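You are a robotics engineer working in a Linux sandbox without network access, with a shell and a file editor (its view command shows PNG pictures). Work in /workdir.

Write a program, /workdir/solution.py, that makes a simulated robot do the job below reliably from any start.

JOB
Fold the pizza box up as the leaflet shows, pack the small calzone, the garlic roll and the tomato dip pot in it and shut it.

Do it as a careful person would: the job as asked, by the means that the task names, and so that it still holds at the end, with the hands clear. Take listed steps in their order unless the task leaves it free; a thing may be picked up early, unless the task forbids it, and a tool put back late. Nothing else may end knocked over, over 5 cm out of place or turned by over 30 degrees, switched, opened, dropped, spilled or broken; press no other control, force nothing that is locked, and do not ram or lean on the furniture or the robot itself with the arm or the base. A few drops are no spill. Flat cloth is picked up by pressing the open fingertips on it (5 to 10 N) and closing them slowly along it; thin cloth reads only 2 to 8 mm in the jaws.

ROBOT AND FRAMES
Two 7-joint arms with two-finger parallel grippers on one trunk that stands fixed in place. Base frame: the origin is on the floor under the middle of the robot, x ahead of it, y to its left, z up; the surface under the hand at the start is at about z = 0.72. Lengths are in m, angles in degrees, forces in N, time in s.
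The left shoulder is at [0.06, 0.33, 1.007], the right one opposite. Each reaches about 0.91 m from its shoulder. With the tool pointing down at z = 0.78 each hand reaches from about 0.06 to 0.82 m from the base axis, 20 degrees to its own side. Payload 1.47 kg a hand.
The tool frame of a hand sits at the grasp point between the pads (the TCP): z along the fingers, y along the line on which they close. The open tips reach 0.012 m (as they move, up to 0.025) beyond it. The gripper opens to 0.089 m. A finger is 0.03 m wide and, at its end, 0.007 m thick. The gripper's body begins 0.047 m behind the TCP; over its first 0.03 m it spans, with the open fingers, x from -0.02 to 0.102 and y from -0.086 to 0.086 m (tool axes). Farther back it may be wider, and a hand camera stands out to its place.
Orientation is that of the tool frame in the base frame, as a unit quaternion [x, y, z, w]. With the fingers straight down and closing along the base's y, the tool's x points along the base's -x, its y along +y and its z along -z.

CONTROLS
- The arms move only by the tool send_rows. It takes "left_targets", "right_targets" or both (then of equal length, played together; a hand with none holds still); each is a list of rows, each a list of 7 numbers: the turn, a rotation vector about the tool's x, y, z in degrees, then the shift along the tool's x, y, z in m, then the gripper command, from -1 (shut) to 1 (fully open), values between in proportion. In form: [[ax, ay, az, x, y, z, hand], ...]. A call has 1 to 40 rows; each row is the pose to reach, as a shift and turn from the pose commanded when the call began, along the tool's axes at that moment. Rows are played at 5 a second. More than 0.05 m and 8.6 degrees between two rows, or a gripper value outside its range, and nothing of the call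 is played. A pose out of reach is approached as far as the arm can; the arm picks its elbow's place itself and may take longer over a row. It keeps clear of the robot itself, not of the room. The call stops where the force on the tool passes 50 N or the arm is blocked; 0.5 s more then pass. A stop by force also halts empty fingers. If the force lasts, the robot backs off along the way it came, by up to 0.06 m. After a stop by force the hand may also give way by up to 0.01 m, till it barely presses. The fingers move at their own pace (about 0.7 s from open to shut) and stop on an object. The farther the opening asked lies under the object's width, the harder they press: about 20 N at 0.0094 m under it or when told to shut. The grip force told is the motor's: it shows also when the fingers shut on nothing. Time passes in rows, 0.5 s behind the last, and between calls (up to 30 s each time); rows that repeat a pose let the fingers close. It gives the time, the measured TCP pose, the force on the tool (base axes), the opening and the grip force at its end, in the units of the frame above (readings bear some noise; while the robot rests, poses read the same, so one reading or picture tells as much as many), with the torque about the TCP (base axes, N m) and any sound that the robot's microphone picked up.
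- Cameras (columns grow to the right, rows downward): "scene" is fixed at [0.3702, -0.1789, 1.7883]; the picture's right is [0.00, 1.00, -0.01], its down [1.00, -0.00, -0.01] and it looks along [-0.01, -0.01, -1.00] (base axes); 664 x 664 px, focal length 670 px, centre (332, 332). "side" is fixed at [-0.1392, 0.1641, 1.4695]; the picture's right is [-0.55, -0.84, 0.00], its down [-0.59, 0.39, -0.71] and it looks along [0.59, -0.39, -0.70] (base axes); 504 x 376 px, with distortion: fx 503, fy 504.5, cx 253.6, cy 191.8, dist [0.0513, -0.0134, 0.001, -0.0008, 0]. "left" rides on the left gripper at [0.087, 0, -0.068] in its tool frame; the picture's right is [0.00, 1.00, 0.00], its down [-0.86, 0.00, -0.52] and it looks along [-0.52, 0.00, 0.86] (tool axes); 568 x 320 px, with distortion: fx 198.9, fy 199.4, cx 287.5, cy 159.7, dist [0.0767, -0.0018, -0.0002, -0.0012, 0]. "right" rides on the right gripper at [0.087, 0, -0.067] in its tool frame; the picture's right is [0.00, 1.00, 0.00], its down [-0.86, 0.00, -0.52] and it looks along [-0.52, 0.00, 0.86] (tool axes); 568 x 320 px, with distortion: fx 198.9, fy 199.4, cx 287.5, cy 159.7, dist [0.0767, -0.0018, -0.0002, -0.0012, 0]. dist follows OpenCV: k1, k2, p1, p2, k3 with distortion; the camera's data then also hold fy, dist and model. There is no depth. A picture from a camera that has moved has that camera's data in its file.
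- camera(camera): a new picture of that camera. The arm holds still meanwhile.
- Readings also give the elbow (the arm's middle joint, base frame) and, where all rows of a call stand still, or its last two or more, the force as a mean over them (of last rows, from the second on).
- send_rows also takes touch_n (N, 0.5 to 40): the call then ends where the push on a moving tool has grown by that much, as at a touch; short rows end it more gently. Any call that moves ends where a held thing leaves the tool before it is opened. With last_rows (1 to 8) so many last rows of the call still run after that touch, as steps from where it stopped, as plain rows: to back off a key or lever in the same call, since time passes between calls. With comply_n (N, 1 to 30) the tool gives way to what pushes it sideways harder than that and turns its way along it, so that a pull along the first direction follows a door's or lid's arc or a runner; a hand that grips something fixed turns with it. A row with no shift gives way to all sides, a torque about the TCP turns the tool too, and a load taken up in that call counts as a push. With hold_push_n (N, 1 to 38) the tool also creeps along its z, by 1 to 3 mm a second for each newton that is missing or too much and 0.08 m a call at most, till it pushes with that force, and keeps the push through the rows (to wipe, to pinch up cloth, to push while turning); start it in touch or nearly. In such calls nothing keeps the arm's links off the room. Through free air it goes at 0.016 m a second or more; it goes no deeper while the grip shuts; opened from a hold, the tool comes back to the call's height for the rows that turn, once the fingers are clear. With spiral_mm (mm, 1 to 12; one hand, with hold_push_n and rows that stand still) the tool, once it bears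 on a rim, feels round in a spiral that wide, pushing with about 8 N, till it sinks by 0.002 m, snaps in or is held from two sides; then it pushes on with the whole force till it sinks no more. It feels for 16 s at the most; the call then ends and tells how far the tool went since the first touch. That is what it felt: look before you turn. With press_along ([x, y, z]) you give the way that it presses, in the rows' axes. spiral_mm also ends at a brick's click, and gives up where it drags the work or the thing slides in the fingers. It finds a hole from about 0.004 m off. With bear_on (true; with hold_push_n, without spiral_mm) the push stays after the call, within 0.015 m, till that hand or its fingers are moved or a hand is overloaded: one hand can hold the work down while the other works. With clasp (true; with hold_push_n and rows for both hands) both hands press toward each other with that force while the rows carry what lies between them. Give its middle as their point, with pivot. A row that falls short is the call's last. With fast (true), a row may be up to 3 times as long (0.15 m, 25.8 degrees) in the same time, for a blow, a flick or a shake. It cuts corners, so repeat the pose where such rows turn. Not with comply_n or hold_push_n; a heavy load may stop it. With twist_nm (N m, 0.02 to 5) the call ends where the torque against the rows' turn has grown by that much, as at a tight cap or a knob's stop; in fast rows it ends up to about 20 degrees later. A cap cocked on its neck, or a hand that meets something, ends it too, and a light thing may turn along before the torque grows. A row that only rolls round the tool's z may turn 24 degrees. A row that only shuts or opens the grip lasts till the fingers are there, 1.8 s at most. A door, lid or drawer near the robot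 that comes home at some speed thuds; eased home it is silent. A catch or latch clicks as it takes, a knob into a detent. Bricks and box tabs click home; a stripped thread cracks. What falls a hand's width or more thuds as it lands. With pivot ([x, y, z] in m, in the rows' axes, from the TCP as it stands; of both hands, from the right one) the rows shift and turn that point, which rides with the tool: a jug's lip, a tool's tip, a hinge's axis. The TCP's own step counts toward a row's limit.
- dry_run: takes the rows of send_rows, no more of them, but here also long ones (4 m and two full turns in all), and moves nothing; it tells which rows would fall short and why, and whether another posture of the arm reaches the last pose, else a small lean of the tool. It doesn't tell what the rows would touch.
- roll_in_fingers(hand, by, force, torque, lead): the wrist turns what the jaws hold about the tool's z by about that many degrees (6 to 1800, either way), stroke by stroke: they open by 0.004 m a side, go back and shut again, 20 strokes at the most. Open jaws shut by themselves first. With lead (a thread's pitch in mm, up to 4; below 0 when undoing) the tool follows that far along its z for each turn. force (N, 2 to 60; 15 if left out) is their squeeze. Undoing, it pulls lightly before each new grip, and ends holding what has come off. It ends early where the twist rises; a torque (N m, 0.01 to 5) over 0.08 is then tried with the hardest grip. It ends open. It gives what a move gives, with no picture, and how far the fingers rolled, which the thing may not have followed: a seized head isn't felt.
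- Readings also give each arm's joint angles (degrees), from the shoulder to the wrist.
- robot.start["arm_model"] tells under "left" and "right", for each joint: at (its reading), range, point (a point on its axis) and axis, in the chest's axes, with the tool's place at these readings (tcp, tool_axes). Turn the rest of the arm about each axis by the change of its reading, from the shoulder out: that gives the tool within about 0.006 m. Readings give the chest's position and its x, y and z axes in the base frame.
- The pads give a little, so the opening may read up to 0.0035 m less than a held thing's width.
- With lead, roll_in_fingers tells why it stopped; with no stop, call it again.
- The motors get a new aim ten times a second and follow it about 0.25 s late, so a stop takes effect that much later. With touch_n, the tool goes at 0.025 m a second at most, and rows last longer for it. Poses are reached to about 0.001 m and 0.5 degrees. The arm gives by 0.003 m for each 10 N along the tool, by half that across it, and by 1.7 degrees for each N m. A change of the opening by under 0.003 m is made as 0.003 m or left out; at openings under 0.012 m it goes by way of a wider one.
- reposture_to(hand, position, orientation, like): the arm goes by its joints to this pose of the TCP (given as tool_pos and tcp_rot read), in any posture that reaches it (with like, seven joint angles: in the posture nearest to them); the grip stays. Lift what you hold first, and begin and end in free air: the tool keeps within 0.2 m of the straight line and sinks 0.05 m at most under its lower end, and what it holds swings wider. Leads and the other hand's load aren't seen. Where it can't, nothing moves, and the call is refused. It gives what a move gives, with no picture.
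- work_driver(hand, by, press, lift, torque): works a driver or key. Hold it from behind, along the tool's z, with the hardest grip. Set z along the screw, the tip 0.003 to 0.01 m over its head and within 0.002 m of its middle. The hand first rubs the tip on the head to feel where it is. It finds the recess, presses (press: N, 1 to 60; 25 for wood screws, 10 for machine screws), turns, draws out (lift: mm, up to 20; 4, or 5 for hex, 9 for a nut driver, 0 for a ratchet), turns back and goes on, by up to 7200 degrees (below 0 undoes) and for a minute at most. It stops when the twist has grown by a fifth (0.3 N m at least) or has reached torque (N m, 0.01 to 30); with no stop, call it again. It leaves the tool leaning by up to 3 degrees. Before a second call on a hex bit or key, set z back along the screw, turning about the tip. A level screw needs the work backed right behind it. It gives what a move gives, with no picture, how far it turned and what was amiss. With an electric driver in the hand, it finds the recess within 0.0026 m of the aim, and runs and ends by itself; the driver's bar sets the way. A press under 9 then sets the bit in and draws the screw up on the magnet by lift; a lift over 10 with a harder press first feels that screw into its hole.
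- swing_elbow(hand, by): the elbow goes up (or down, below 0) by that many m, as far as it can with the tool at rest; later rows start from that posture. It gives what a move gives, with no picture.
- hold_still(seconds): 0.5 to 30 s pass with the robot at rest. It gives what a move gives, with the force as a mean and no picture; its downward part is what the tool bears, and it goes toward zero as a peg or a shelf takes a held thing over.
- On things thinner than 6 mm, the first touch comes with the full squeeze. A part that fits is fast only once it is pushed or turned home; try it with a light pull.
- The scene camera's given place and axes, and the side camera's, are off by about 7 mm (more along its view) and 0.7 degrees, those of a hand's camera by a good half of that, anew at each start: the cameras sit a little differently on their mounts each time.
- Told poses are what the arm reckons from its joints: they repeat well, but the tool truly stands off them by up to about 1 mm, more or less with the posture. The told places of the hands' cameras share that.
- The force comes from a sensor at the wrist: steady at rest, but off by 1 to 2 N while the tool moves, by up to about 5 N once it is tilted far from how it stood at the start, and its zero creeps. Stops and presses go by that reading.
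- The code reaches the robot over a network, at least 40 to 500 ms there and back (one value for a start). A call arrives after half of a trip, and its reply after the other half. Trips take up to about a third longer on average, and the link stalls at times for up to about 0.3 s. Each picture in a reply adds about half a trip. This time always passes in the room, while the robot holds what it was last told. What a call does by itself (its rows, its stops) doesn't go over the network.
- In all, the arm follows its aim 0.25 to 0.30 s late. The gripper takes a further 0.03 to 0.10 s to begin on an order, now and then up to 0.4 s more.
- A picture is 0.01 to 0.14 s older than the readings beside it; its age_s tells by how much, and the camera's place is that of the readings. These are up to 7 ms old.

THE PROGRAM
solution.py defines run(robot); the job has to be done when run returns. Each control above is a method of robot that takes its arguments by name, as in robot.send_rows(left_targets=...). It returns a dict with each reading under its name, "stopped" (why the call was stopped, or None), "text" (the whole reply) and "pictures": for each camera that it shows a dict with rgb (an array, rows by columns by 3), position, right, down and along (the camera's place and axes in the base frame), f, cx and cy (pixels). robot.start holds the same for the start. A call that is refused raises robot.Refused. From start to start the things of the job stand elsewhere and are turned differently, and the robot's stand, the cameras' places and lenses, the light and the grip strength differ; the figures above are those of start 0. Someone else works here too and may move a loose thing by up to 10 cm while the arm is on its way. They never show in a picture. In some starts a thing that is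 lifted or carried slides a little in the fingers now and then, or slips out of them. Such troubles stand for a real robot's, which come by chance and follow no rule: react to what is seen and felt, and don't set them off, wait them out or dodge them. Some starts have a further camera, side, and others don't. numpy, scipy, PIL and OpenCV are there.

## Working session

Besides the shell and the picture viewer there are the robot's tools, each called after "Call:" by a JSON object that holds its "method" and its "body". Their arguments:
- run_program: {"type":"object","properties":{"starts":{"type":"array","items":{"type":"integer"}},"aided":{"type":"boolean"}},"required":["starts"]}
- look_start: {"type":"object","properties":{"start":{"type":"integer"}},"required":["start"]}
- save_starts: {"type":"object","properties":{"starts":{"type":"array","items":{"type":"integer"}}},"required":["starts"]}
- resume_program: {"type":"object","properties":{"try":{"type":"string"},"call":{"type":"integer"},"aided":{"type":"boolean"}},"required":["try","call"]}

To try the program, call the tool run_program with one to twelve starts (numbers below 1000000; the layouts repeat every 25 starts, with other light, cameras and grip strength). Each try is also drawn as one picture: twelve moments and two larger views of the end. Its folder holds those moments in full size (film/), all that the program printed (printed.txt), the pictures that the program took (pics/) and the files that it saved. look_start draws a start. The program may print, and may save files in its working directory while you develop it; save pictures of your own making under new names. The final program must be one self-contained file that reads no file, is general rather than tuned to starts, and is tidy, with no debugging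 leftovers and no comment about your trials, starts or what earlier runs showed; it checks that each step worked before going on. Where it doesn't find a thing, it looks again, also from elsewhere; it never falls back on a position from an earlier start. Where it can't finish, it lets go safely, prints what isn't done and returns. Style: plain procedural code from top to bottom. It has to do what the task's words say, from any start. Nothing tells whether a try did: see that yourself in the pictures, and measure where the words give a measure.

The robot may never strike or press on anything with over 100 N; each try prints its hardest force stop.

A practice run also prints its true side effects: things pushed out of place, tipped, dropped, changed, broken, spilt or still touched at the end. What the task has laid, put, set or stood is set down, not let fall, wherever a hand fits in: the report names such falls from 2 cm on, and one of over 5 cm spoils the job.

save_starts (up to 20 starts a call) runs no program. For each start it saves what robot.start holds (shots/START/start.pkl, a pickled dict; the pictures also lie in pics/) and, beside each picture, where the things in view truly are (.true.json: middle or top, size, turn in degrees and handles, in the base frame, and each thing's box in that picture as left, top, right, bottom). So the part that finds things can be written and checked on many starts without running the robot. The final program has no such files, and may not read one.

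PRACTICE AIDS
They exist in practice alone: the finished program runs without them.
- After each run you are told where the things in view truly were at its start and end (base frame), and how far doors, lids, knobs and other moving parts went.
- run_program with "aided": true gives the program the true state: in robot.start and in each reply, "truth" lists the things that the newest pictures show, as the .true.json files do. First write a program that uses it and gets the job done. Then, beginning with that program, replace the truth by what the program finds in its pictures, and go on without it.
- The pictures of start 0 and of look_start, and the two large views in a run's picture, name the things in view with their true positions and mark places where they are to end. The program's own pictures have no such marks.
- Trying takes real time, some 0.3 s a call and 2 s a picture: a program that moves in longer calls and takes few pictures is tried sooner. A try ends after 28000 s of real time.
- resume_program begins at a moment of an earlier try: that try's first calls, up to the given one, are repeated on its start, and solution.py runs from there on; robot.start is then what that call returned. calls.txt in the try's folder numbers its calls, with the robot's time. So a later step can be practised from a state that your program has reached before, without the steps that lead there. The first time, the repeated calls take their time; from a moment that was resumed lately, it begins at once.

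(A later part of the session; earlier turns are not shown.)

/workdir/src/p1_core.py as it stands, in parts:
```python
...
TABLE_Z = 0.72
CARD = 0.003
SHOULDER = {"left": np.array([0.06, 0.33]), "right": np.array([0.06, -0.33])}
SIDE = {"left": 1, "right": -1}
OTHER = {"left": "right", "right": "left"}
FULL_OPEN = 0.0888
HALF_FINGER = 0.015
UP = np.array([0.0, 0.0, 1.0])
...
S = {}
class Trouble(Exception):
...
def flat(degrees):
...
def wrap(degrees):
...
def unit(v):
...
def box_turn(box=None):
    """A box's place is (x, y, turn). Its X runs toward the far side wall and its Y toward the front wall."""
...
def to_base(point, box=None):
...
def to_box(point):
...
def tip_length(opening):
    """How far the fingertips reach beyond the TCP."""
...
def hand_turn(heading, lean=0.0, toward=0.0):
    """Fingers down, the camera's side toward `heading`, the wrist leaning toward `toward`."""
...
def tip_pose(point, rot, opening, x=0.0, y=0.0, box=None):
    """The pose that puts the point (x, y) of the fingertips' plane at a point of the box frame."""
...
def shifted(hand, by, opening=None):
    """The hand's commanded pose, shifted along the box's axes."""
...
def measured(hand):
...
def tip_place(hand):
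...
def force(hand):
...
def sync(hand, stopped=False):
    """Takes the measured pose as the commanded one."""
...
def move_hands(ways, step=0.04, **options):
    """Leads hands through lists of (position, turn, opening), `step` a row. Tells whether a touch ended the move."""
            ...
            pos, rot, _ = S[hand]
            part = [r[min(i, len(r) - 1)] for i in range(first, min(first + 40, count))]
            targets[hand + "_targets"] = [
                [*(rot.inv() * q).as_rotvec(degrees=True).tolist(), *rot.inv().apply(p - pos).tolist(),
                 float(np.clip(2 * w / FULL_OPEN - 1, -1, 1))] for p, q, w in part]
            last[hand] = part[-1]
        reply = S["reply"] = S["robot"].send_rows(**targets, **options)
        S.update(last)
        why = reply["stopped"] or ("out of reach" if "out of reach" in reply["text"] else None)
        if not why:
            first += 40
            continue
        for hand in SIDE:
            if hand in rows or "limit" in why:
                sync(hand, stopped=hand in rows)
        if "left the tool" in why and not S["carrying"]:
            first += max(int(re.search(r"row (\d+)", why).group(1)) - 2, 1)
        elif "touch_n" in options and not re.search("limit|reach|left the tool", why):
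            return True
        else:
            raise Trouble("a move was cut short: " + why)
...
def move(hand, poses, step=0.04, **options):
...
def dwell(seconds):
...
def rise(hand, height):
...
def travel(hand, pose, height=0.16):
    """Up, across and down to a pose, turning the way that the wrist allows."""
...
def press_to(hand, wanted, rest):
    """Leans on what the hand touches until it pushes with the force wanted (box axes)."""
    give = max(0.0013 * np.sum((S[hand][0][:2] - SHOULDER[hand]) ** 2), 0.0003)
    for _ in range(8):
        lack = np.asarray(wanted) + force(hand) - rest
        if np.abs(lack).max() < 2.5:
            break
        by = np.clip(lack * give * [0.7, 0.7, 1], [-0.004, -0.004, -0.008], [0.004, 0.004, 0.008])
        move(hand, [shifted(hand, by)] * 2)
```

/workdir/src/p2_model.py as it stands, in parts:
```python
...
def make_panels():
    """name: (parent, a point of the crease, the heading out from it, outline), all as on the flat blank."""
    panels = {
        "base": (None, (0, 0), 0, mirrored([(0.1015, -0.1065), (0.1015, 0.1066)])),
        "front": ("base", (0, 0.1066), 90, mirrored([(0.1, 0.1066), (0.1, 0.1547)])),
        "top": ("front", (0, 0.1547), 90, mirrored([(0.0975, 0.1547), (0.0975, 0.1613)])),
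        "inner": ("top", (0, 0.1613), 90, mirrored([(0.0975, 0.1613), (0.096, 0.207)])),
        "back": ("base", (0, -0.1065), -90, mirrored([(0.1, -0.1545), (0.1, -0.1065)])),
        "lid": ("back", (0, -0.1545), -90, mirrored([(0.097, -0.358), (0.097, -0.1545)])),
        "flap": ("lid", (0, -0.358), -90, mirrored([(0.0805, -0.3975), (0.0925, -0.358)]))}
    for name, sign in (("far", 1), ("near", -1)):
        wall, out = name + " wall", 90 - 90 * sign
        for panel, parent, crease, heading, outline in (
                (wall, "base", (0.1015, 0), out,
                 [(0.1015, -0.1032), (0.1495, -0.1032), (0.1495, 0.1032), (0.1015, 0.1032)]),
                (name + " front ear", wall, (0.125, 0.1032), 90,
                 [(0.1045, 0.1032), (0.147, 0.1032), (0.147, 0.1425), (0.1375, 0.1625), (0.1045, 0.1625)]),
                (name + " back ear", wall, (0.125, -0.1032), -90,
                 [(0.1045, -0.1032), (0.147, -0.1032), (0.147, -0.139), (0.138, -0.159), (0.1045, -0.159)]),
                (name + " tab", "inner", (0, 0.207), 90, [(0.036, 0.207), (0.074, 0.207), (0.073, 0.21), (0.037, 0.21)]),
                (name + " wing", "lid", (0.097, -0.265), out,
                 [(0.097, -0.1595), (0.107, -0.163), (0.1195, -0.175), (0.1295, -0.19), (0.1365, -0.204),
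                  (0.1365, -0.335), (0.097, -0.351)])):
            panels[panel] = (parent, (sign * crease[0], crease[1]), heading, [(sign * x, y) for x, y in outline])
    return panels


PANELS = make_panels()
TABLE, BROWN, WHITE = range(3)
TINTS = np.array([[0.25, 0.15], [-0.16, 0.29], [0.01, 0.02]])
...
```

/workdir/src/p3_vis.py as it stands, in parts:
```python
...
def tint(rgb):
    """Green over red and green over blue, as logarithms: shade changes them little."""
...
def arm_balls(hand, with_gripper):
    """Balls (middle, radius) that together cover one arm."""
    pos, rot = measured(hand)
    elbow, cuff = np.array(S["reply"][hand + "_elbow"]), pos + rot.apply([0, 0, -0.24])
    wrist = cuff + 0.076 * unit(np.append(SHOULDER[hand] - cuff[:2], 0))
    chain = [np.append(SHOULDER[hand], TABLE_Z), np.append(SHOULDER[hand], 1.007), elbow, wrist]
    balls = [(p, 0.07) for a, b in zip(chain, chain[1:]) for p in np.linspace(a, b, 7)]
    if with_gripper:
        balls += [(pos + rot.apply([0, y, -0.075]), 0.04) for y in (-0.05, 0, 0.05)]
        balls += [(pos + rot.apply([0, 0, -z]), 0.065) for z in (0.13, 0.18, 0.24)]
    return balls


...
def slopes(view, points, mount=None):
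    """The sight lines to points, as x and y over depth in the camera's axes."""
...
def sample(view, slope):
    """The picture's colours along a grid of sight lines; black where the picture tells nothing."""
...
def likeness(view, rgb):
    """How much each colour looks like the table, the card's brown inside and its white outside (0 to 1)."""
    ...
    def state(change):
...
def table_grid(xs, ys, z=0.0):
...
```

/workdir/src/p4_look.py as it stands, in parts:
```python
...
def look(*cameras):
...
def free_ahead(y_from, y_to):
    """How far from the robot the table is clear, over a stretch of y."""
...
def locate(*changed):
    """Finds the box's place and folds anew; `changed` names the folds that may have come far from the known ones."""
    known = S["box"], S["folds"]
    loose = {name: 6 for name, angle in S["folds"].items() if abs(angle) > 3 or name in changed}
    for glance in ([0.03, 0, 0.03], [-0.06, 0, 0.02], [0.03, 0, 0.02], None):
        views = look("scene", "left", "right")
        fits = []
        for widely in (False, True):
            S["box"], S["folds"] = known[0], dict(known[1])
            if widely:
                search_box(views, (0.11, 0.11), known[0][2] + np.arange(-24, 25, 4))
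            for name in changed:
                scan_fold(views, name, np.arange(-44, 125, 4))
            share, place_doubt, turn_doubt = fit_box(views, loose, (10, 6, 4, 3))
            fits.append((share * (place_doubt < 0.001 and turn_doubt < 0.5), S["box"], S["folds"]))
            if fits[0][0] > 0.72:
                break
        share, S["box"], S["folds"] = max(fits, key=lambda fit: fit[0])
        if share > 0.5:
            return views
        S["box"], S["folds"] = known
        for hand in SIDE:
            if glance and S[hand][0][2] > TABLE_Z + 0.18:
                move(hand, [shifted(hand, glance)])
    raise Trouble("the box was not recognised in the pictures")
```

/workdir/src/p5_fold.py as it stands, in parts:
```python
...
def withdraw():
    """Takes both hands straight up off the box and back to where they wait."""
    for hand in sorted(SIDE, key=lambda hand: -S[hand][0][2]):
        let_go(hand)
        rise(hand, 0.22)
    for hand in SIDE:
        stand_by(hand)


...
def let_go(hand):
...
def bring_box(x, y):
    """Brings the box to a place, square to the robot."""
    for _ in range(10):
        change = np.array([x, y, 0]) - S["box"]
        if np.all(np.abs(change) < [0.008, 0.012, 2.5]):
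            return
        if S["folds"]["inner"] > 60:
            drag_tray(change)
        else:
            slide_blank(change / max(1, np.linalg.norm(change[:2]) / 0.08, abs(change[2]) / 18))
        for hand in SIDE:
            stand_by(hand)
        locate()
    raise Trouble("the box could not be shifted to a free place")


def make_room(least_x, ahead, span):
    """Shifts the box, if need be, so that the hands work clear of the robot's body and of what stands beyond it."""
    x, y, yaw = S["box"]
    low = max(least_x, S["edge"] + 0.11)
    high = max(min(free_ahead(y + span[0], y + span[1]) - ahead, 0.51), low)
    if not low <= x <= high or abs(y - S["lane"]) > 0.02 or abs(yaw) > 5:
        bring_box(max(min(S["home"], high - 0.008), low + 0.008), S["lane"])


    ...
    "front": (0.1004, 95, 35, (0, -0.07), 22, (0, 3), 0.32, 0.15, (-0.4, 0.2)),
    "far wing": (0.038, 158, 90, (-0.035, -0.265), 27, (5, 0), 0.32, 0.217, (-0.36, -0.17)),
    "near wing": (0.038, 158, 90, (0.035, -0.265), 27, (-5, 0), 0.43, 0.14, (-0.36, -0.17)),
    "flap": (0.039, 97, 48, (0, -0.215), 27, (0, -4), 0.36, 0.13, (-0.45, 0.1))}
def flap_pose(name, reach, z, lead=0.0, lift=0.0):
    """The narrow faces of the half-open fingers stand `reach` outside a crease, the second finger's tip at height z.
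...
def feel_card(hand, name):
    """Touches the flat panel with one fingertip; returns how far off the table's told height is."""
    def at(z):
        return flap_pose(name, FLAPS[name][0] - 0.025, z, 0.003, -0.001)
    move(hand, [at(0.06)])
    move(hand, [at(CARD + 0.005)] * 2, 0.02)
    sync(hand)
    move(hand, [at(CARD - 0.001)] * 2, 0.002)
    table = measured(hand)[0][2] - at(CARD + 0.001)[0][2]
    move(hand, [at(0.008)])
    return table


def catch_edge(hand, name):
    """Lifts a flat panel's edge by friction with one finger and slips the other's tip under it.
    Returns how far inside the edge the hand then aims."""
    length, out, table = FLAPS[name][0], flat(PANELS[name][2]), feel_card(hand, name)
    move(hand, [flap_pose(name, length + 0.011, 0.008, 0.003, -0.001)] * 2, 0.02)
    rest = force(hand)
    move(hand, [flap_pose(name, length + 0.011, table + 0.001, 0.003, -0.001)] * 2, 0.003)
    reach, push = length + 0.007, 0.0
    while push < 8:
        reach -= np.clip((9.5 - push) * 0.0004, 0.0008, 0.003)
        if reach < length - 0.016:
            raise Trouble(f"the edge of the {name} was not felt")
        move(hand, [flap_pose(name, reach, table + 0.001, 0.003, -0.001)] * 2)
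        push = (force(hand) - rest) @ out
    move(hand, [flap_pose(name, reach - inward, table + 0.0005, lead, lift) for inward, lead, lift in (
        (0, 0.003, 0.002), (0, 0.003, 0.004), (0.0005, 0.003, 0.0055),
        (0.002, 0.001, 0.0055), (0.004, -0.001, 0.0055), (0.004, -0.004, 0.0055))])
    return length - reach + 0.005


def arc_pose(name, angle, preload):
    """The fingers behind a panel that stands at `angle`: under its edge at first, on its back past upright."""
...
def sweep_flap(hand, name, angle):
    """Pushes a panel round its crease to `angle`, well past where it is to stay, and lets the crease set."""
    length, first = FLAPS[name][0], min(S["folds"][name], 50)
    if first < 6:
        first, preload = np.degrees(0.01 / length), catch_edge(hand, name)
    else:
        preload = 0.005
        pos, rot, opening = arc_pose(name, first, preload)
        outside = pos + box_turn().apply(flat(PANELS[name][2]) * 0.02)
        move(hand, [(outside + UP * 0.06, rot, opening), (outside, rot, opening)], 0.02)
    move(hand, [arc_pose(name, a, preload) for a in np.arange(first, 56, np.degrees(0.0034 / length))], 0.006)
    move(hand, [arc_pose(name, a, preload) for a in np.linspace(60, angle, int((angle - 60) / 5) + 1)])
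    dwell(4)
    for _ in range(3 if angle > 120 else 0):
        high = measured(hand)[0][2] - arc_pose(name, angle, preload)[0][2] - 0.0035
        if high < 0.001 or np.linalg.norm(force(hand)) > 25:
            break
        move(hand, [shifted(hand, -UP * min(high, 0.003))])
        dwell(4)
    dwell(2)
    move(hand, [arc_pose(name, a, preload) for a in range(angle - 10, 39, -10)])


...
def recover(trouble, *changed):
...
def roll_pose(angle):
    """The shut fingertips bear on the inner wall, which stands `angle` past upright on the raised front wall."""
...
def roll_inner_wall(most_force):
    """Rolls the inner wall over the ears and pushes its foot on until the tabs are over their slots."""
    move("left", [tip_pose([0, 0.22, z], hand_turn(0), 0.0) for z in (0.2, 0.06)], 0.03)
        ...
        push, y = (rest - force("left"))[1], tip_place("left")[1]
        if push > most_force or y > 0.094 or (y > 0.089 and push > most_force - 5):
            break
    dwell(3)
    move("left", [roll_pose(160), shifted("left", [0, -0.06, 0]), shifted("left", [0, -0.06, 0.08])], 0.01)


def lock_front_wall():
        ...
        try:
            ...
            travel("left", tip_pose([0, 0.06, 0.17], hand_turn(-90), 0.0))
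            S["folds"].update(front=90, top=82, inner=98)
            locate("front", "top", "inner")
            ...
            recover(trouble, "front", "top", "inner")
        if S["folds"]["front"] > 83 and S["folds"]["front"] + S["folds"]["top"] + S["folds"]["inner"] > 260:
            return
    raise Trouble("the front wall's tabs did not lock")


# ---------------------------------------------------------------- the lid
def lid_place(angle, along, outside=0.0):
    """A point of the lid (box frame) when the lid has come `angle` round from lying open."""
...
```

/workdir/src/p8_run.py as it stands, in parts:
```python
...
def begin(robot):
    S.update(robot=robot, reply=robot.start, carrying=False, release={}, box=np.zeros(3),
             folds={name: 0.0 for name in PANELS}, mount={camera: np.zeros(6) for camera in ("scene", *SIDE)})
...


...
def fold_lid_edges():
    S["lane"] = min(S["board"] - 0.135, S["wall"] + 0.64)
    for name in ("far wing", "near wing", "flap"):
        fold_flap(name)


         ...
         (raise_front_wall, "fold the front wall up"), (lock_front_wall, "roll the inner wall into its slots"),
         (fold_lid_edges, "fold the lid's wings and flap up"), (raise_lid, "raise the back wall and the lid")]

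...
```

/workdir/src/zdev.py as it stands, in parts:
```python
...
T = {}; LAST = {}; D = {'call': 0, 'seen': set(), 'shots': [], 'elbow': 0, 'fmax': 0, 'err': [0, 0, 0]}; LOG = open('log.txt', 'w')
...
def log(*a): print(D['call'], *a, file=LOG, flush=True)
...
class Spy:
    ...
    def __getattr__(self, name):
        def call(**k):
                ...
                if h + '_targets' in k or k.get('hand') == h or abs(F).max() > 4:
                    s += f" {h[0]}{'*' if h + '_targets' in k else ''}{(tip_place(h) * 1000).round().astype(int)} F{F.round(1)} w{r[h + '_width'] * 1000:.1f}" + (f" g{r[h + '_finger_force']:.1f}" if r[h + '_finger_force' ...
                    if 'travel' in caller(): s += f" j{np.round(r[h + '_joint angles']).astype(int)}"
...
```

View /workdir/dev/b.png

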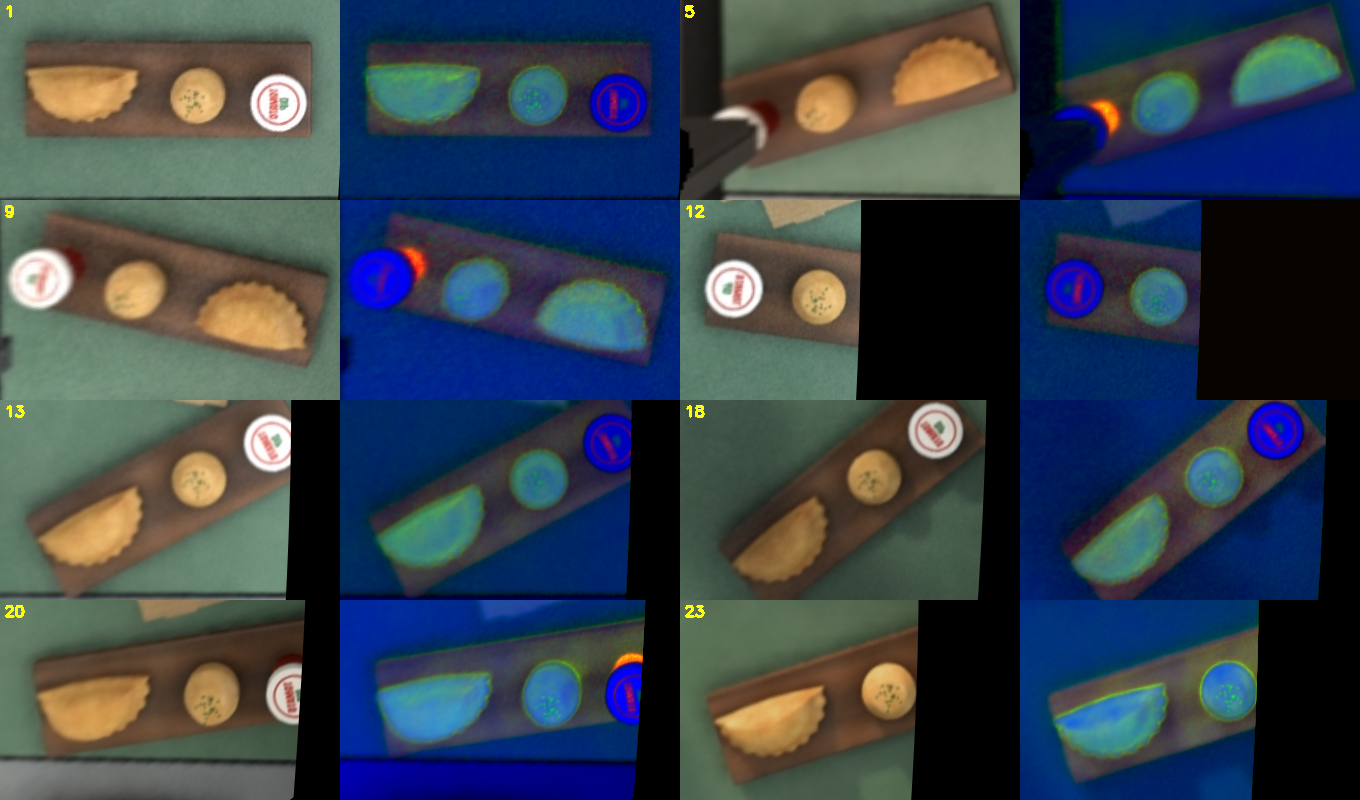

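```bash
cd /workdir/src; python3 - <<'E'
import re
def sub(f,a,b,n=1):
    s=open(f).read(); assert a in s,(f,a); open(f,'w').write(s.replace(a,b) if n==0 else s.replace(a,b,n))
sub('p1_core.py','''        why = reply["stopped"] or ("out of reach" if "out of reach" in reply["text"] else None)
        if not why:
''','''        why = reply["stopped"]
        if "out of reach" in reply["text"] and max(np.linalg.norm(measured(h)[0] - S[h][0]) for h in rows) > 0.005:
            why = why or "out of reach"
        if not why:
''')
sub('p1_core.py','''    give = max(0.0013 * np.sum((S[hand][0][:2] - SHOULDER[hand]) ** 2), 0.0003)
    for _ in range(8):
        lack = np.asarray(wanted) + force(hand) - rest
        if np.abs(lack).max() < 2.5:
            break
        by = np.clip(lack * give * [0.7, 0.7, 1], [-0.004, -0.004, -0.008], [0.004, 0.004, 0.008])
        move(hand, [shifted(hand, by)] * 2)
''','''    arm = tip_place(hand) - to_box([*SHOULDER[hand], SHOULDER_Z])
    give = max(0.0011 * arm[:2] @ arm[:2], 0.0002)
    for _ in range(12):
        lack = np.asarray(wanted) + force(hand) - rest
        if np.abs(lack).max() < 2:
            break
        by = give * lack - (give - 0.0002) * unit(arm) * (unit(arm) @ lack)  # the arm is stiff along its length
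        move(hand, [shifted(hand, by / max(1, np.linalg.norm(by) / 0.008))] * 2)
''')
sub('p1_core.py','SIDE = {','SHOULDER_Z = 1.007\nSIDE = {')
sub('p3_vis.py','np.append(SHOULDER[hand], 1.007)','np.append(SHOULDER[hand], SHOULDER_Z)')
sub('p2_model.py','(0.097, -0.265), out','(0.097, -0.245), out')
sub('p4_look.py','''    loose = {name: 6 for name, angle in S["folds"].items() if abs(angle) > 3 or name in changed}
''','''    loose = {name: 6 for name, angle in S["folds"].items()
             if (abs(angle) > 3 or name in changed) and not (S["locked"] and name in LOCKED)}
''')
sub('p2_model.py','TABLE, BROWN','LOCKED = {"front": 90, "top": 81, "inner": 99, "far front ear": 90, "near front ear": 90}\nTABLE, BROWN')
sub('p8_run.py','carrying=False,','carrying=False, locked=False, food={},')
f='p5_fold.py'
sub(f,'if S["folds"]["inner"] > 60:','if S["locked"]:')
sub(f,'''    for hand in sorted(SIDE, key=lambda hand: -S[hand][0][2]):
        let_go(hand)
        rise(hand, 0.22)
''','''    for hand in sorted(SIDE, key=lambda hand: hand in S["release"]):
        let_go(hand)
        rise(hand, 0.14)
''')
sub(f,'''    high = max(min(free_ahead(y + span[0], y + span[1]) - ahead, 0.51), low)''','''    high = max(min(free_ahead(y + span[0], y + span[1]) - ahead, S["home"] + 0.02), low + 0.02)''')
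sub(f,'''        bring_box(max(min(S["home"], high - 0.008), low + 0.008), S["lane"])''','''        bring_box(np.clip(S["home"], low + 0.008, high - 0.008), S["lane"])''')
sub(f,'(-0.035, -0.265), 27','(-0.035, -0.24), 27'); sub(f,'(0.035, -0.265), 27','(0.035, -0.24), 27')
sub(f,'''    move(hand, [at(CARD + 0.005)] * 2, 0.02)
    sync(hand)
    move(hand, [at(CARD - 0.001)] * 2, 0.002)
    table = measured(hand)[0][2] - at(CARD + 0.001)[0][2]
    move(hand, [at(0.008)])
    return table
''','''    move(hand, [at(CARD + 0.005)] * 2, 0.02)
    rest = force(hand)
    for z in np.arange(CARD + 0.0015, CARD - 0.005, -0.0005):
        move(hand, [at(z)] * 2, 0.002)
        if (force(hand) - rest)[2] > 1.5:
            table = measured(hand)[0][2] - at(CARD + 0.001)[0][2]
            move(hand, [at(0.008)])
            return table
    raise Trouble(f"the {name} was not felt")
''')
sub(f,'''    reach, push = length + 0.007, 0.0
    while push < 8:
        reach -= np.clip((9.5 - push) * 0.0004, 0.0008, 0.003)
        if reach < length - 0.016:
            raise Trouble(f"the edge of the {name} was not felt")
        move(hand, [flap_pose(name, reach, table + 0.001, 0.003, -0.001)] * 2)
        push = (force(hand) - rest) @ out
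''','''    reach, push, down = length + 0.007, 0.0, 0.0
    for _ in range(20):
        reach -= np.clip((9.5 - push) * 0.0004, 0.0008, 0.003) * (push < 8)
        table += np.clip((down - 1) * 0.0003, 0, 0.001)
        move(hand, [flap_pose(name, reach, table + 0.001, 0.003, -0.001)] * 2)
        push, down = (force(hand) - rest) @ out, (force(hand) - rest)[2]
        if (push >= 8 and down < 2) or reach < length - 0.016:
            break
    if push < 7:
        raise Trouble(f"the edge of the {name} was not felt")
''')
sub(f,'''    move(hand, [arc_pose(name, a, preload) for a in np.arange(first, 56, np.degrees(0.0034 / length))], 0.006)
    move(hand, [arc_pose(name, a, preload) for a in np.linspace(60, angle, int((angle - 60) / 5) + 1)])
''','''    for part in np.array_split(np.arange(first, 58, np.degrees(0.0034 / length)), 2):
        move(hand, [arc_pose(name, a, preload) for a in part] or [S[hand]], 0.006)
        if force(hand) @ flat(PANELS[name][2]) > 17:
            move(hand, [shifted(hand, flat(PANELS[name][2]) * 0.02)], 0.005)
            raise Trouble(f"the {name} jams against the fingers")
    move(hand, [arc_pose(name, a, preload) for a in [*range(60, min(angle, 130), 5), *np.arange(130, angle), angle]])
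''')
sub(f,'''        if push > most_force or y > 0.094 or (y > 0.089 and push > most_force - 5):
            break
    dwell(3)
    move("left", [roll_pose(160), shifted("left", [0, -0.06, 0]), shifted("left", [0, -0.06, 0.08])], 0.01)
''','''        if push > most_force or y > 0.092 or (y > 0.085 and push > most_force - 4):
            break
    dwell(2)
    move_hands({"left": [shifted("left", [0, -0.004 * i, 0]) for i in range(1, 13)],
                "right": [shifted("right", UP * 0.0005 * i) for i in range(1, 5)]})
    rise("left", 0.1)
''')
sub(f,'''        if S["folds"]["front"] > 83 and S["folds"]["front"] + S["folds"]["top"] + S["folds"]["inner"] > 260:
            return
''','''        if S["folds"]["front"] > 83 and S["folds"]["front"] + S["folds"]["top"] + S["folds"]["inner"] > 260:
            S["folds"].update(LOCKED)
            S["locked"] = True
            return
''')
sub(f,'S["folds"].update(front=90, top=82, inner=98)','S["folds"].update(LOCKED)')
sub('p8_run.py','''    S["lane"] = min(S["board"] - 0.135, S["wall"] + 0.64)
''','''    S["home"], S["lane"] = max(S["edge"] + 0.12, 0.438), min(S["board"] - 0.135, S["wall"] + 0.66)
''')
sub('p8_run.py','''(raise_lid, "raise the back wall and the lid")]''','''(raise_lid, "raise the back wall and the lid"),
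         (pack_food, "pack the food"), (shut_lid, "shut the lid")]''')
sub('zdev.py','(tip_place(h) * 1000).round().astype(int)','(tip_place(h) * 1000).round(1)')
E
cat > p6_food.py <<'E'


# ---------------------------------------------------------------- the food

# name: (length, place in the box, the hand's heading there)
FOODS = {"calzone": (0.114, (0, -0.042), 0), "garlic roll": (0.054, (0.039, 0.039), -45),
         "dip pot": (0.053, (-0.039, 0.039), 45)}
FOOD_WIDTH = 0.054
FOOD_HEIGHT = 0.032
BOARD_HEIGHT = 0.012
CELL = 0.002


def food_colour(view, grid, name):
    """Where a view shows the baked food's gold or the pot's white lid (0 to 1)."""
    slope = slopes(view, grid)
    rgb, (shade, brightness) = sample(view, slope), view["light"]
    if name == "dip pot":
        white = likeness(view, rgb)[..., WHITE] * (rgb[..., 1] > 1.15 * brightness)
        return cv2.morphologyEx(white.astype(np.float32), cv2.MORPH_CLOSE, np.ones((5, 5), np.uint8))
    gold = np.clip((tint(rgb)[..., 1] - shade[1] - 0.33) / 0.07, 0, 1) * (rgb[..., 1] > 0.6 * brightness)
    return gold.astype(np.float32)


def food_outline(name, yaw, grown=0.0):
    """A disc, or the calzone's half moon, on a patch of cells."""
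    x, y = np.meshgrid(*[np.arange(-40, 41) * CELL] * 2, indexing="ij")
    if name != "calzone":
        return np.hypot(x, y) < FOOD_WIDTH / 2 + grown
    c, s, _ = flat(yaw)
    along, across = c * x + s * y, c * y - s * x + FOOD_WIDTH / 2
    return (np.hypot(along / (FOODS[name][0] / 2 + grown), across / (FOOD_WIDTH + grown)) < 1) & (across > -grown)


def spot_food(view, name, around, reach, support):
    """The best match for a food within `reach` of a point: (score, x, y, turn)."""
    xs, ys = (middle + np.arange(-reach - 0.08, reach + 0.08, CELL) for middle in around)
    colour = food_colour(view, table_grid(xs, ys, support + FOOD_HEIGHT * (1 if name == "dip pot" else 0.45)), name)
    best = -1.0, 0, 0, 0
    for yaw in range(0, 360, 4) if name == "calzone" else [0]:
        inside, ring = food_outline(name, yaw), food_outline(name, yaw, 0.011) & ~food_outline(name, yaw, 0.003)
        scores = cv2.matchTemplate(colour, (inside / inside.sum() - 1.3 * ring / ring.sum()).astype(np.float32),
                                   cv2.TM_CCORR)
        scores = cv2.GaussianBlur(scores, (0, 0), 1)
        i, j = np.unravel_index(scores.argmax(), scores.shape)
        best = max(best, (float(scores[i, j]), xs[i + 40], ys[j + 40], yaw))
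    return best


def in_box(place, margin=0.0):
    return np.abs(to_box([*place[:2], 0])[:2]).max() < 0.1 - margin


def support_under(view, place):
    """The height of what a food stands on: the box's floor, the table or the serving board."""
    if in_box(place):
        return CARD
    ring = np.array([[[*place[:2], TABLE_Z] + flat(a) * r for a in range(0, 360, 10)] for r in (0.036, 0.042)])
    return 0.0 if likeness(view, sample(view, slopes(view, ring)))[..., TABLE].mean() > 0.6 else BOARD_HEIGHT


def look_down_at(place, height=0.17):
    """Takes a picture with the left hand's camera from nearly straight above a place."""
    travel("left", (np.array([place[0] - 0.035, place[1], TABLE_Z + height]), hand_turn(0), FULL_OPEN))
    return look("left")[0]


def find_food(name):
    """Finds a food from above, wherever it lies. Notes its (x, y, turn, height of its support)."""
    x, y = S["box"][:2]
    for place in ([x + 0.05, y + 0.25], [x + 0.2, y + 0.2], [x - 0.08, y + 0.22], [x + 0.05, y + 0.36], [x, y + 0.03]):
        rough = spot_food(look_down_at(place, 0.28), name, place, 0.2, BOARD_HEIGHT)
        if rough[0] > 0.45:
            view = look_down_at(rough[1:3])
            support = support_under(view, spot_food(view, name, rough[1:3], 0.11, BOARD_HEIGHT)[1:3])
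            score, *found = spot_food(view, name, rough[1:3], 0.11, support)
            if score > 0.55:
                S["food"][name] = np.array([*found, support])
                return
    raise Trouble(f"the {name} was not found")


def grip_heading(name):
    """The heading that takes the calzone across its width, and a round thing where the fingers have most room."""
    x, y, yaw, _ = S["food"][name]
    if name == "calzone":
        return wrap(2 * yaw) / 2
    walls = [to_base(flat(a) * 0.103 / np.abs(flat(a)).max())[:2] for a in range(0, 360, 5)]
    others = [place[:2] + flat(place[2])[:2] * along * (FOODS[other][0] - FOOD_WIDTH) / 2
              for other, place in S["food"].items() if other != name for along in (-1, 0, 1)]
    def room(heading):
        fingers = [[x, y] + flat(heading + 90)[:2] * side for side in (-0.048, 0.048)]
        gaps = [np.linalg.norm(f - p) - r for f in fingers for points, r in ((walls, 0.01), (others, 0.027))
                for p in points]
        return min(*gaps, 0.045) - 0.00005 * abs(heading)
    return max(range(-90, 90, 10), key=room)


def food_pose(place, z, heading, opening):
    """Once the jaws are at the food's width, their tips are at height z."""
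    return np.array([*place[:2], TABLE_Z + z - tip_length(FOOD_WIDTH) + 2 * tip_length(FOOD_WIDTH)]), hand_turn(heading), opening


def grip_gently():
    """Tries ever narrower openings until the food is held with a few newtons."""
    for opening in np.arange(FOOD_WIDTH + 0.003, FOOD_WIDTH - 0.016, -0.0008):
        move("left", [shifted("left", np.zeros(3), width) for width in (opening + 0.004, opening, opening)])
        if S["reply"]["left_finger_force"] > 3:
            return True
    return False


def pick_up(name):
    for _ in range(4):
        place, heading = S["food"][name], grip_heading(name)
        travel("left", food_pose(place, max(place[3] + FOOD_HEIGHT + 0.012, 0.058), heading, FULL_OPEN), 0.12)
        score, *found = spot_food(look("left")[0], name, place[:2], 0.11, place[3])
        if score > 0.45 and np.linalg.norm(found[:2] - place[:2]) < 0.012:
            break
        find_food(name)
    else:
        raise Trouble(f"the {name} is not where it was seen")
    if move("left", [food_pose(place, place[3] + 0.003, heading, FULL_OPEN)], 0.005, touch_n=4):
        raise Trouble(f"a finger met something beside the {name}")
    if not grip_gently():
        raise Trouble(f"the {name} is not in the fingers")
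    S["carrying"] = True
    move("left", [food_pose(place, 0.068, heading, S["left"][2])], 0.008)


def set_down(z):
    """Lowers the food until it stands, then opens the fingers."""
    move("left", [shifted("left", UP * (z - tip_place("left")[2]))], 0.003, touch_n=3)
    S["carrying"] = False
    move("left", [shifted("left", np.zeros(3), FOOD_WIDTH + 0.012)] * 3)
    move("left", [shifted("left", UP * 0.05)], 0.01)


def pack(name):
    _, spot, heading = FOODS[name]
    for attempt in range(5):
        find_food(name)
        if np.linalg.norm(to_box([*S["food"][name][:2], 0])[:2] - spot) < 0.014:
            return
        try:
            locate()
            pick_up(name)
            for _ in range(2):
                locate()
                move("left", [food_pose(to_base([*spot, 0]), 0.068, heading + S["box"][2], S["left"][2])], 0.012)
            if S["reply"]["left_finger_force"] < 1:
                raise Trouble(f"the {name} has slipped out")
            set_down(CARD + 0.002)
        except Trouble as trouble:
            print("Starting the step again:", trouble)
            if S["carrying"] and S["reply"]["left_finger_force"] > 1:
                set_down(0.002)
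            S["carrying"] = False
            move("left", [shifted("left", np.zeros(3), FOOD_WIDTH + 0.012)] * 2)
    raise Trouble(f"the {name} could not be packed")


def pack_food():
    for name in FOODS:
        find_food(name)
    for name in FOODS:
        pack(name)
E
sed -i 's/TABLE_Z + z - tip_length(FOOD_WIDTH) + 2 \* tip_length(FOOD_WIDTH)\]/TABLE_Z + z + tip_length(FOOD_WIDTH)]/' p6_food.py
cat > p7_shut.py <<'E'


# ---------------------------------------------------------------- shutting the box


def guide_pose(y, z, lean):
    """The left fingertips' corners before the front wall, the hand leaning away from the lid."""
    return tip_pose([0, y, z], hand_turn(90, lean, 90), 0.05, x=-HALF_FINGER)


def lid_pose(angle, outside=0.0015):
    """The right hand's leading fingertip near the lid's free edge."""
    return tip_pose(lid_place(angle, 0.175, outside), hand_turn(0, 22, -90), 0.08, y=-0.047)


def straddle_pose(slope, y):
    """One finger behind the back wall at y, the other on the lid, which stands `slope` above level."""
    ahead, above, _ = flat(22) * 0.08
    z = 0.051 + (ahead - 0.0015) * np.tan(np.radians(slope)) - above
    return tip_pose([0, y, z], hand_turn(0, 22, -90), 0.08, y=0.04)


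def bring_lid_over():
    """The left hand stops the box from sliding while the right one pushes the lid nearly down."""
    first = min(S["folds"]["back"] + S["folds"]["lid"], 110)
    travel("left", guide_pose(0.16, 0.09, 40), 0.14)
    pos, rot, opening = lid_pose(first)
    travel("right", (pos + box_turn().apply([0, -0.07, 0]), rot, opening), 0.28)
    locate()
    move("left", [guide_pose(0.13, 0.043, 40), guide_pose(0.11, 0.043, 40)], 0.01)
    move("right", [lid_pose(a) for a in np.arange(first - 8, 113, 3)], 0.012)
    move("right", [straddle_pose(*place) for place in (
        (58, -0.135), (50, -0.125), (42, -0.118), (34, -0.114), (26, -0.113), (20, -0.113), (15, -0.113))], 0.004)
    S["folds"].update(back=90, lid=75)
    locate()
    move("right", [straddle_pose(15, -0.107)], 0.002)


def tuck_flap():
    """The left hand pushes the flap in behind the front wall while the right one lowers the lid."""
    move("left", [guide_pose(0.135, 0.045, 40), guide_pose(0.15, 0.054, 10)], 0.01)
    move("left", [guide_pose(0.125, 0.054, 10), guide_pose(0.09, 0.054, 10)], 0.003)
    move("right", [straddle_pose(slope, -0.107) for slope in range(14, 5, -1)])
    move("left", [guide_pose(0.11, 0.057, 10), guide_pose(0.16, 0.08, 10)], 0.005)
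    move("right", [straddle_pose(slope, -0.107) for slope in range(5, -2, -1)])
    dwell(5)
    move("right", [shifted("right", [0, -0.01, 0.02]), shifted("right", [0, -0.02, 0.1])], 0.005)


def shut_lid():
    for _ in range(3):
        try:
            bring_lid_over()
            tuck_flap()
            withdraw()
            dwell(10)
            S["folds"].update(back=89, lid=90, flap=88)
            locate("lid", "back")
        except Trouble as trouble:
            recover(trouble, "back", "lid", "flap")
        if S["folds"]["back"] + S["folds"]["lid"] > 175:
            return
    raise Trouble("the lid does not stay shut")
E
cat >> zdev.py <<'E'
_spot = spot_food
def spot_food(view, name, around, reach, support):
    r = _spot(view, name, around, reach, support); s = ''
    t = T.get({'calzone': 'small calzone', 'dip pot': 'tomato dip pot'}.get(name, name))
    if t: s = f"err{((np.array(r[1:3]) - t['centre'][:2]) * 1000).round(0)} z{t['centre'][2] - TABLE_Z:.3f} yaw{t['yaw']} tilt{t.get('tilt')}"
    log('  SPOT', name, f'{r[0]:.2f}', np.round(r[1:], 3), support, s)
    if D['shots']: pickle.dump(dict(name=name, around=around, reach=reach, support=support, shot=D['shots'][-1], S=state(), T=dict(T)), open(f"F{D['call']:04d}.pkl", 'wb'))
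    return r
E
./mk.py dev
```

```text
1379 lines
```

Call:
{"method": "run_program", "body": {"starts": [0], "aided": true}}

```text
start 0: the program ran to its end; ended at 1055 s after 729 calls; force stops 2, the hardest at 50 N; side effects: crew pile is still touched; picture: runs/049_start0/film.png
truly, at the start (base frame, m): pizza box middle [0.404, -0.229, 0.721], turned 166.0 degrees; small calzone middle [0.524, 0.097, 0.748], turned -84.0 degrees; pizza box inside top [0.404, -0.231, 0.723], turned 166.0 degrees; garlic roll middle [0.405, 0.086, 0.748], turned 96.0 degrees; tomato dip pot middle [0.323, 0.078, 0.748], turned -84.0 degrees; pizza box left side middle [0.526, -0.26, 0.721], turned to 0.0 degrees (shut 90.0, open 0.0); serving board middle [0.44, 0.089, 0.726], turned -84.0 degrees; box leaflet middle [0.797, -0.219, 0.853], turned -76.0 degrees; pizza box left back ear middle [0.494, -0.387, 0.721], turned to 0.0 degrees (shut 90.0, open 0.0); pizza box left front ear middle [0.559, -0.132, 0.721], turned to -0.0 degrees (shut 90.0, open 0.0); pizza box inner wall middle [0.45, -0.05, 0.721], turned to 0.0 degrees (shut 90.0, open 0.0); pizza box back wall middle [0.372, -0.356, 0.721], turned to 0.0 degrees (shut 90.0, open 0.0); pizza box wall top middle [0.444, -0.076, 0.721], turned to -0.0 degrees (shut 90.0, open 0.0); pizza box front wall middle [0.437, -0.103, 0.721], turned to -0.0 degrees (shut 90.0, open 0.0); pizza box right front ear middle [0.316, -0.07, 0.721], turned to -0.0 degrees (shut 90.0, open 0.0); pizza box left lid wing middle [0.453, -0.51, 0.721], turned to 0.0 degrees (shut 90.0, open 0.0)
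truly, at the end (base frame, m): pizza box middle [0.437, -0.102, 0.721], turned 180.0 degrees; small calzone middle [0.434, -0.144, 0.739], turned -90.0 degrees; pizza box inside top [0.437, -0.103, 0.723], turned 180.0 degrees; garlic roll middle [0.405, 0.086, 0.748], turned 96.0 degrees; tomato dip pot middle [0.323, 0.078, 0.748], turned -84.0 degrees; folded red t-shirt middle [0.381, 0.393, 0.749], turned -89.0 degrees; folded red t-shirt middle [0.389, 0.397, 0.73], turned -91.0 degrees; pizza box lid flap middle [0.436, -0.418, 0.877], turned to 59.7 degrees (shut 90.0, open 0.0); pizza box left lid wing middle [0.531, -0.327, 0.821], turned to 95.8 degrees (shut 90.0, open 0.0); pizza box lid middle [0.436, -0.334, 0.803], turned to -1.0 degrees (shut 90.0, open 0.0); pizza box right lid wing middle [0.342, -0.326, 0.821], turned to 98.2 degrees (shut 90.0, open 0.0); serving board middle [0.44, 0.089, 0.726], turned -84.0 degrees; pizza box back wall middle [0.436, -0.228, 0.735], turned to 33.7 degrees (shut 90.0, open 0.0); pizza box left back ear middle [0.511, -0.206, 0.745], turned to 88.8 degrees (shut 90.0, open 0.0); pizza box right front ear middle [0.365, 0.002, 0.746], turned to 89.6 degrees (shut 90.0, open 0.0); pizza box right back ear middle [0.362, -0.206, 0.745], turned to 87.9 degrees (shut 90.0, open 0.0)
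truly, parts that move: pizza box left side turns from 90 (shut) to 0 (open) degrees: 0 at the start, 0 to 157.8 on the way, 89.9 at the end; pizza box left back ear turns from 90 (shut) to 0 (open) degrees: 0 at the start, -68.8 to 151.8 on the way, 88.8 at the end; pizza box left front ear turns from 90 (shut) to 0 (open) degrees: -0 at the start, -68.9 to 148.1 on the way, 89.6 at the end; pizza box inner wall turns from 90 (shut) to 0 (open) degrees: 0 at the start, -0.1 to 109.7 on the way, 101.7 at the end; pizza box back wall turns from 90 (shut) to 0 (open) degrees: 0 at the start, -0.1 to 90.5 on the way, 33.7 at the end; pizza box wall top turns from 90 (shut) to 0 (open) degrees: -0 at the start, -0 to 97.9 on the way, 77.3 at the end; pizza box front wall turns from 90 (shut) to 0 (open) degrees: -0 at the start, -0 to 90.5 on the way, 89.6 at the end; pizza box right front ear turns from 90 (shut) to 0 (open) degrees: -0 at the start, -77.4 to 151.4 on the way, 89.6 at the end
0 find_box [  0.4   -0.23 -14.35] e[0.3 0.3 0. ] el0.27 
Starting the step again: a move was cut short: stopped in row 9 (right hand): the force on the tool passed its limit at 50 N (the readings are from after the stop); the commanded pose is now the measured one
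Starting the step again: a move was cut short: stopped in row 10 (right hand): the force on the tool passed its limit at 50 N (the readings are from after the stop); the commanded pose is now the measured one
15 side_walls [ 0.41 -0.24 -0.72] e[0.6 0.9 0.1] el0.22 fw=94 ffe=-37 fbe=-37 nw=95 nfe=-43 nbe=-43
174 fold_ears [ 0.41 -0.24 -0.6 ] e[0.6 0.9 0.1] el0.33 fw=88 ffe=87 fbe=89 nw=90 nfe=89 nbe=88
279 front_wall [ 0.41 -0.24 -0.44] e[0.4 0.5 0.1] el0.26 front=51
326 front_wall [ 0.41 -0.24 -0.  ] e[0.2 0.4 0.1] el0.26 front=90 top=70 inner=109 ffe=90
Starting the step again: the near wing jams against the fingers
371 _lid_edges [ 0.44 -0.1  -0.28] e[0.8 1.  0.2] el0.37 top=77 inner=102 flap=56 fw=96 nw=98
557 raise_lid [ 0.44 -0.1  -0.01] e[1.3 4.5 0.2] el0.39 back=44 flap=60 nbe=90
Starting the step again: a finger met something beside the calzone
Starting the step again: a finger met something beside the calzone
Starting the step again: a finger met something beside the calzone
Starting the step again: a finger met something beside the calzone
595 pack_food [ 0.44 -0.1  -0.16] e[0.7 4.6 0.1] el0.39 back=34 nbe=88
Stopped: the calzone could not be packed. Not done: pack the food; shut the lid
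```

```bash
cd /workdir; cat > dev/lg.sh <<'E'
#!/bin/bash
# lg.sh RUN FROM TO [grep -v pattern]
awk -v a=$2 -v b=$3 '$1>=a && $1<=b' /workdir/runs/$1*/log.txt | grep -vE "${4:-press_to}" | sed -E 's/ (l|r)\[[^]]*\] F(\[[^]]*\]) w0.0 g[0-9.]*/ H\2/; s/ w0.0 g[0-9.]*//; s/\[ +/[/g; s/ +/ /g; s/^([0-9]+) [a-z_<>]*>/\1 /' | cut -c1-${W:-170}
E
chmod +x dev/lg.sh; grep -n "passed its limit\|jams" runs/049_start0/log.txt | cut -c1-60; dev/lg.sh 049 28 75 | grep -B6 -A3 "passed its" ; echo; dev/lg.sh 049 595 660 "press_to|rise"
```

```text
17:22    ! stopped in row 9 (right hand): the force on the t
30:38    ! stopped in row 10 (right hand): the force on the 
31 LOCATE [0.405 -0.229 -14.175] [0.87] err[0.2 0.6 -0.1] nw:-1/0 1.4s
32 travel l*[0.2 129.4 69.8] F[0.1 -0.1 0.5] j[35 31 16 102 -11 48 41] 
33 travel r*[-0.7 -219.8 69.2] F[0. -0.2 0.6] j[-25 -13 5 160 2 34 -8] 
36 LOCATE [0.405 -0.229 -14.242] [0.82] err[0.2 0.6 -0.1] 0.4s
37 slide_blank l*[-0.1 130.2 4.8] F[0.1 0.1 0.4] r*[-0.9 -220.3 5.2] F[-0.5 0.2 0.8] w0.0 g16.7 
38 slide_blank l*[-2. 129.3 3.3] F[-0.5 -0.1 0.6] r*[14.7 -220.7 3.4] F[-0. 0.2 1.3] w0.0 g14.3 
38 ! stopped in row 10 (right hand): the force on the tool passed its limit at 50 N (the readings are from after the stop); the commanded pose is now the measured one
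39 rise l*[-3.1 129.9 115.7] F[0. -0.1 -0.5] 
40 rise r*[13.8 -220.7 115.8] F[-0. 0.2 0.4] 
41 rise l*[-2.2 129.2 136. ] F[-0.2 -0.1 0. ] j[36 25 15 100 -8 56 44] 

595 LOCATE [0.436 -0.102 -0.011] [0.89] err[-0.8 4.5 -0. ] top:81/77 inner:99/102 back:33/44 1.1s
595 ===== pack_food
596 travel l*[14.9 250.5 268.2] F[0.3 0.8 0.1] w88.8 j[17 -9 8 121 1 68 24] 
597 SPOT calzone 0.91 [0.524 0.096 184. ] 0.012 err[-0. -1.] z0.028 yaw-84.0 tilt0
598 travel l*[52.7 197.9 157.4] F[0.5 1. 0.1] w88.8 j[19 9 10 120 -2 52 30] 
599 SPOT calzone 0.91 [0.526 0.096 184. ] 0.012 err[2. -1.] z0.028 yaw-84.0 tilt0
599 SPOT calzone 0.91 [0.526 0.096 184. ] 0.012 err[2. -1.] z0.028 yaw-84.0 tilt0
600 travel l*[15.7 250.1 268.1] F[0.5 1. 0.2] w88.8 j[16 -8 8 120 1 68 24] 
601 SPOT garlic roll 0.90 [0.406 0.086 0. ] 0.012 err[1. 0.] z0.028 yaw96.0 tilt0
602 travel l*[-65. 187.4 157.3] F[0.4 0.9 0.4] w88.8 j[22 -8 16 139 3 49 36] 
603 SPOT garlic roll 0.89 [0.406 0.086 0. ] 0.012 err[1. 0.] z0.028 yaw96.0 tilt0
603 SPOT garlic roll 0.89 [0.406 0.086 0. ] 0.012 err[1. 0.] z0.028 yaw96.0 tilt0
604 travel l*[15.4 251.2 268.3] F[0.5 0.9 0.3] w88.8 j[16 -9 8 121 1 68 24] 
605 SPOT dip pot 0.90 [0.326 0.078 0. ] 0.012 err[3. 0.] z0.028 yaw-84.0 tilt0
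606 travel l*[-145.8 180.6 158.1] F[0.5 0.9 0.1] w88.8 j[28 -20 19 149 8 50 41] 
607 SPOT dip pot 0.88 [0.324 0.078 0. ] 0.012 err[1. 0.] z0.028 yaw-84.0 tilt0
607 SPOT dip pot 0.88 [0.324 0.078 0. ] 0.012 err[1. 0.] z0.028 yaw-84.0 tilt0
608 travel l*[15.7 249.8 267.5] F[0.7 0.8 0. ] w88.8 j[18 -8 7 120 1 68 24] 
609 SPOT calzone 0.91 [0.526 0.098 188. ] 0.012 err[2. 1.] z0.028 yaw-84.0 tilt0
610 travel l*[54.4 199.2 157.3] F[0.3 1. 0.4] w88.8 j[20 9 9 120 -2 52 30] 
611 SPOT calzone 0.91 [0.526 0.096 184. ] 0.012 err[2. -1.] z0.028 yaw-84.0 tilt0
611 SPOT calzone 0.91 [0.526 0.096 184. ] 0.012 err[2. -1.] z0.028 yaw-84.0 tilt0
614 LOCATE [0.436 -0.102 -0.044] [0.86] err[-0.7 4.6 -0.1] top:81/77 inner:99/102 back:33/44 nw:101/98 0.5s
615 travel l*[89.6 199. 68.1] F[0.4 0.7 0.1] w88.8 j[20 23 7 116 -4 41 34] 
616 SPOT calzone 0.88 [0.53 0.096 184. ] 0.012 err[6. -1.] z0.028 yaw-84.0 tilt0
617 pick_up l*[89.6 197.8 25.1] F[0.4 0.7 0.4] w88.8 
618 grip_gently l*[89.4 198. 15.9] F[0.6 0.8 0.3] w57.2 
619 grip_gently l*[89.4 198.1 15.6] F[0.5 0.9 0.4] w55.9 
620 grip_gently l*[89.4 198. 15.6] F[0.5 0.9 0.1] w55.9 g0.5 
621 grip_gently l*[89.4 198.1 15.4] F[0.6 1. 0.4] w54.8 g0.5 
622 grip_gently l*[89.4 198.1 15.3] F[0.4 0.9 0.4] w54.3 
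623 grip_gently l*[90.5 197.6 15.4] F[0.1 0.5 0.8] w53.7 g1.4 
624 grip_gently l*[90.4 197.5 15.3] F[0.3 1. 0.4] w53.2 g1.8 
624 ! stopped in row 3 (left hand): the held thing left the tool; the commanded pose is now the measured one
625 grip_gently l*[88.9 198.8 14.6] F[0.2 0.8 0. ] w53.2 g0.5 
626 grip_gently l*[89.5 197.8 15.3] F[0.5 1.1 0.6] w52.9 g2.2 
627 grip_gently l*[89.3 197.7 15.2] F[-0.1 0.6 0.5] w52.4 g2.6 
628 grip_gently l*[89.4 197.7 15.3] F[0.2 1. 0.4] w52.1 g4.6 
629 pick_up l*[89.8 198.6 67.6] F[0.8 0.9 -0.2] w52.1 g4.1 
632 LOCATE [0.436 -0.102 -0.071] [0.84] err[-0.4 4.5 -0.1] top:81/77 inner:99/102 back:33/44 0.4s
633 pack l*[-0.5 -41.5 67.2] F[0.4 0.9 -0.7] w52.1 g4.8 back=34 fbe=89 nbe=88
636 LOCATE [0.436 -0.102 -0.127] [0.7, 0.7] err[-0.3 -0.2 0. ] top:81/77 inner:99/102 2.7s
637 pack l*[-0.8 -41.5 68.2] F[0.4 0.9 -0.5] w52.1 g4.1 
638 set_down l*[-0.3 -42.1 6.1] F[0.7 0.6 0.5] w52.1 g4.4 
639 set_down l*[-0.3 -42.1 8.8] F[0.5 1.1 0.2] w65.6 
640 set_down l*[-0.8 -41.7 58.7] F[0.5 1.2 0.1] w65.6 
642 travel l*[15.2 250.1 268.2] F[0.6 0.6 0.2] w88.8 j[22 -8 3 121 1 68 24] 
643 SPOT calzone 0.48 [0.404 0.086 32. ] 0.012 err[-30. 230.] z0.019 yaw-90.0 tilt0
644 travel l*[-67.6 187.8 156.6] F[0.5 0.8 0.4] w88.8 j[27 -8 11 140 2 48 36] 
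645 SPOT calzone 0.45 [0.404 0.086 148. ] 0.012 err[-30. 230.] z0.019 yaw-90.0 tilt0
645 SPOT calzone 0.45 [0.404 0.086 148. ] 0.012 err[-30. 230.] z0.019 yaw-90.0 tilt0
646 travel l*[164.8 199.4 268.9] F[0.2 1.1 0.1] w88.8 j[20 23 5 82 -2 76 24] 
647 SPOT calzone 0.27 [0.436 0.088 192. ] 0.012 err[2. 232.] z0.019 yaw-90.0 tilt0
648 travel l*[-115.4 220.4 266.9] F[0.3 0.7 0.3] w88.8 j[28 -28 10 138 5 70 34] 
649 SPOT calzone 0.46 [0.404 0.086 76. ] 0.012 err[-30. 230.] z0.019 yaw-90.0 tilt0
650 travel l*[-67.6 187.7 158. ] F[0.6 0.9 0.3] w88.8 j[26 -9 12 140 2 49 36] 
651 SPOT calzone 0.45 [0.404 0.086 104. ] 0.012 err[-30. 230.] z0.019 yaw-90.0 tilt0
651 SPOT calzone 0.45 [0.404 0.086 104. ] 0.012 err[-30. 230.] z0.019 yaw-90.0 tilt0
652 travel l*[15.4 359.9 268.5] F[0.6 0.8 0.2] w88.8 j[15 -15 -4 127 -1 68 11] 
653 SPOT calzone 0.71 [0.324 0.402 204. ] 0.012 err[-110. 546.] z0.019 yaw-90.0 tilt0
654 travel l*[-147.4 503.5 157. ] F[0.7 0.8 0. ] w88.8 j[0 -46 -19 166 -15 59 -5] 
655 SPOT calzone 0.72 [0.326 0.394 340. ] 0.012 err[-108. 538.] z0.019 yaw-90.0 tilt0
655 SPOT calzone 0.72 [0.326 0.394 340. ] 0.012 err[-108. 538.] z0.019 yaw-90.0 tilt0
658 LOCATE [0.437 -0.102 -0.153] [0.92] err[-0.3 -0.7 0. ] top:81/77 inner:99/102 0.4s
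659 travel l*[-111.1 496.6 67. ] F[0.4 0.9 0.1] w88.8 j[9 -20 -27 167 -17 32 -22] 
660 SPOT calzone 0.71 [0.324 0.396 340. ] 0.012 err[-110. 540.] z0.019 yaw-90.0 tilt0
```

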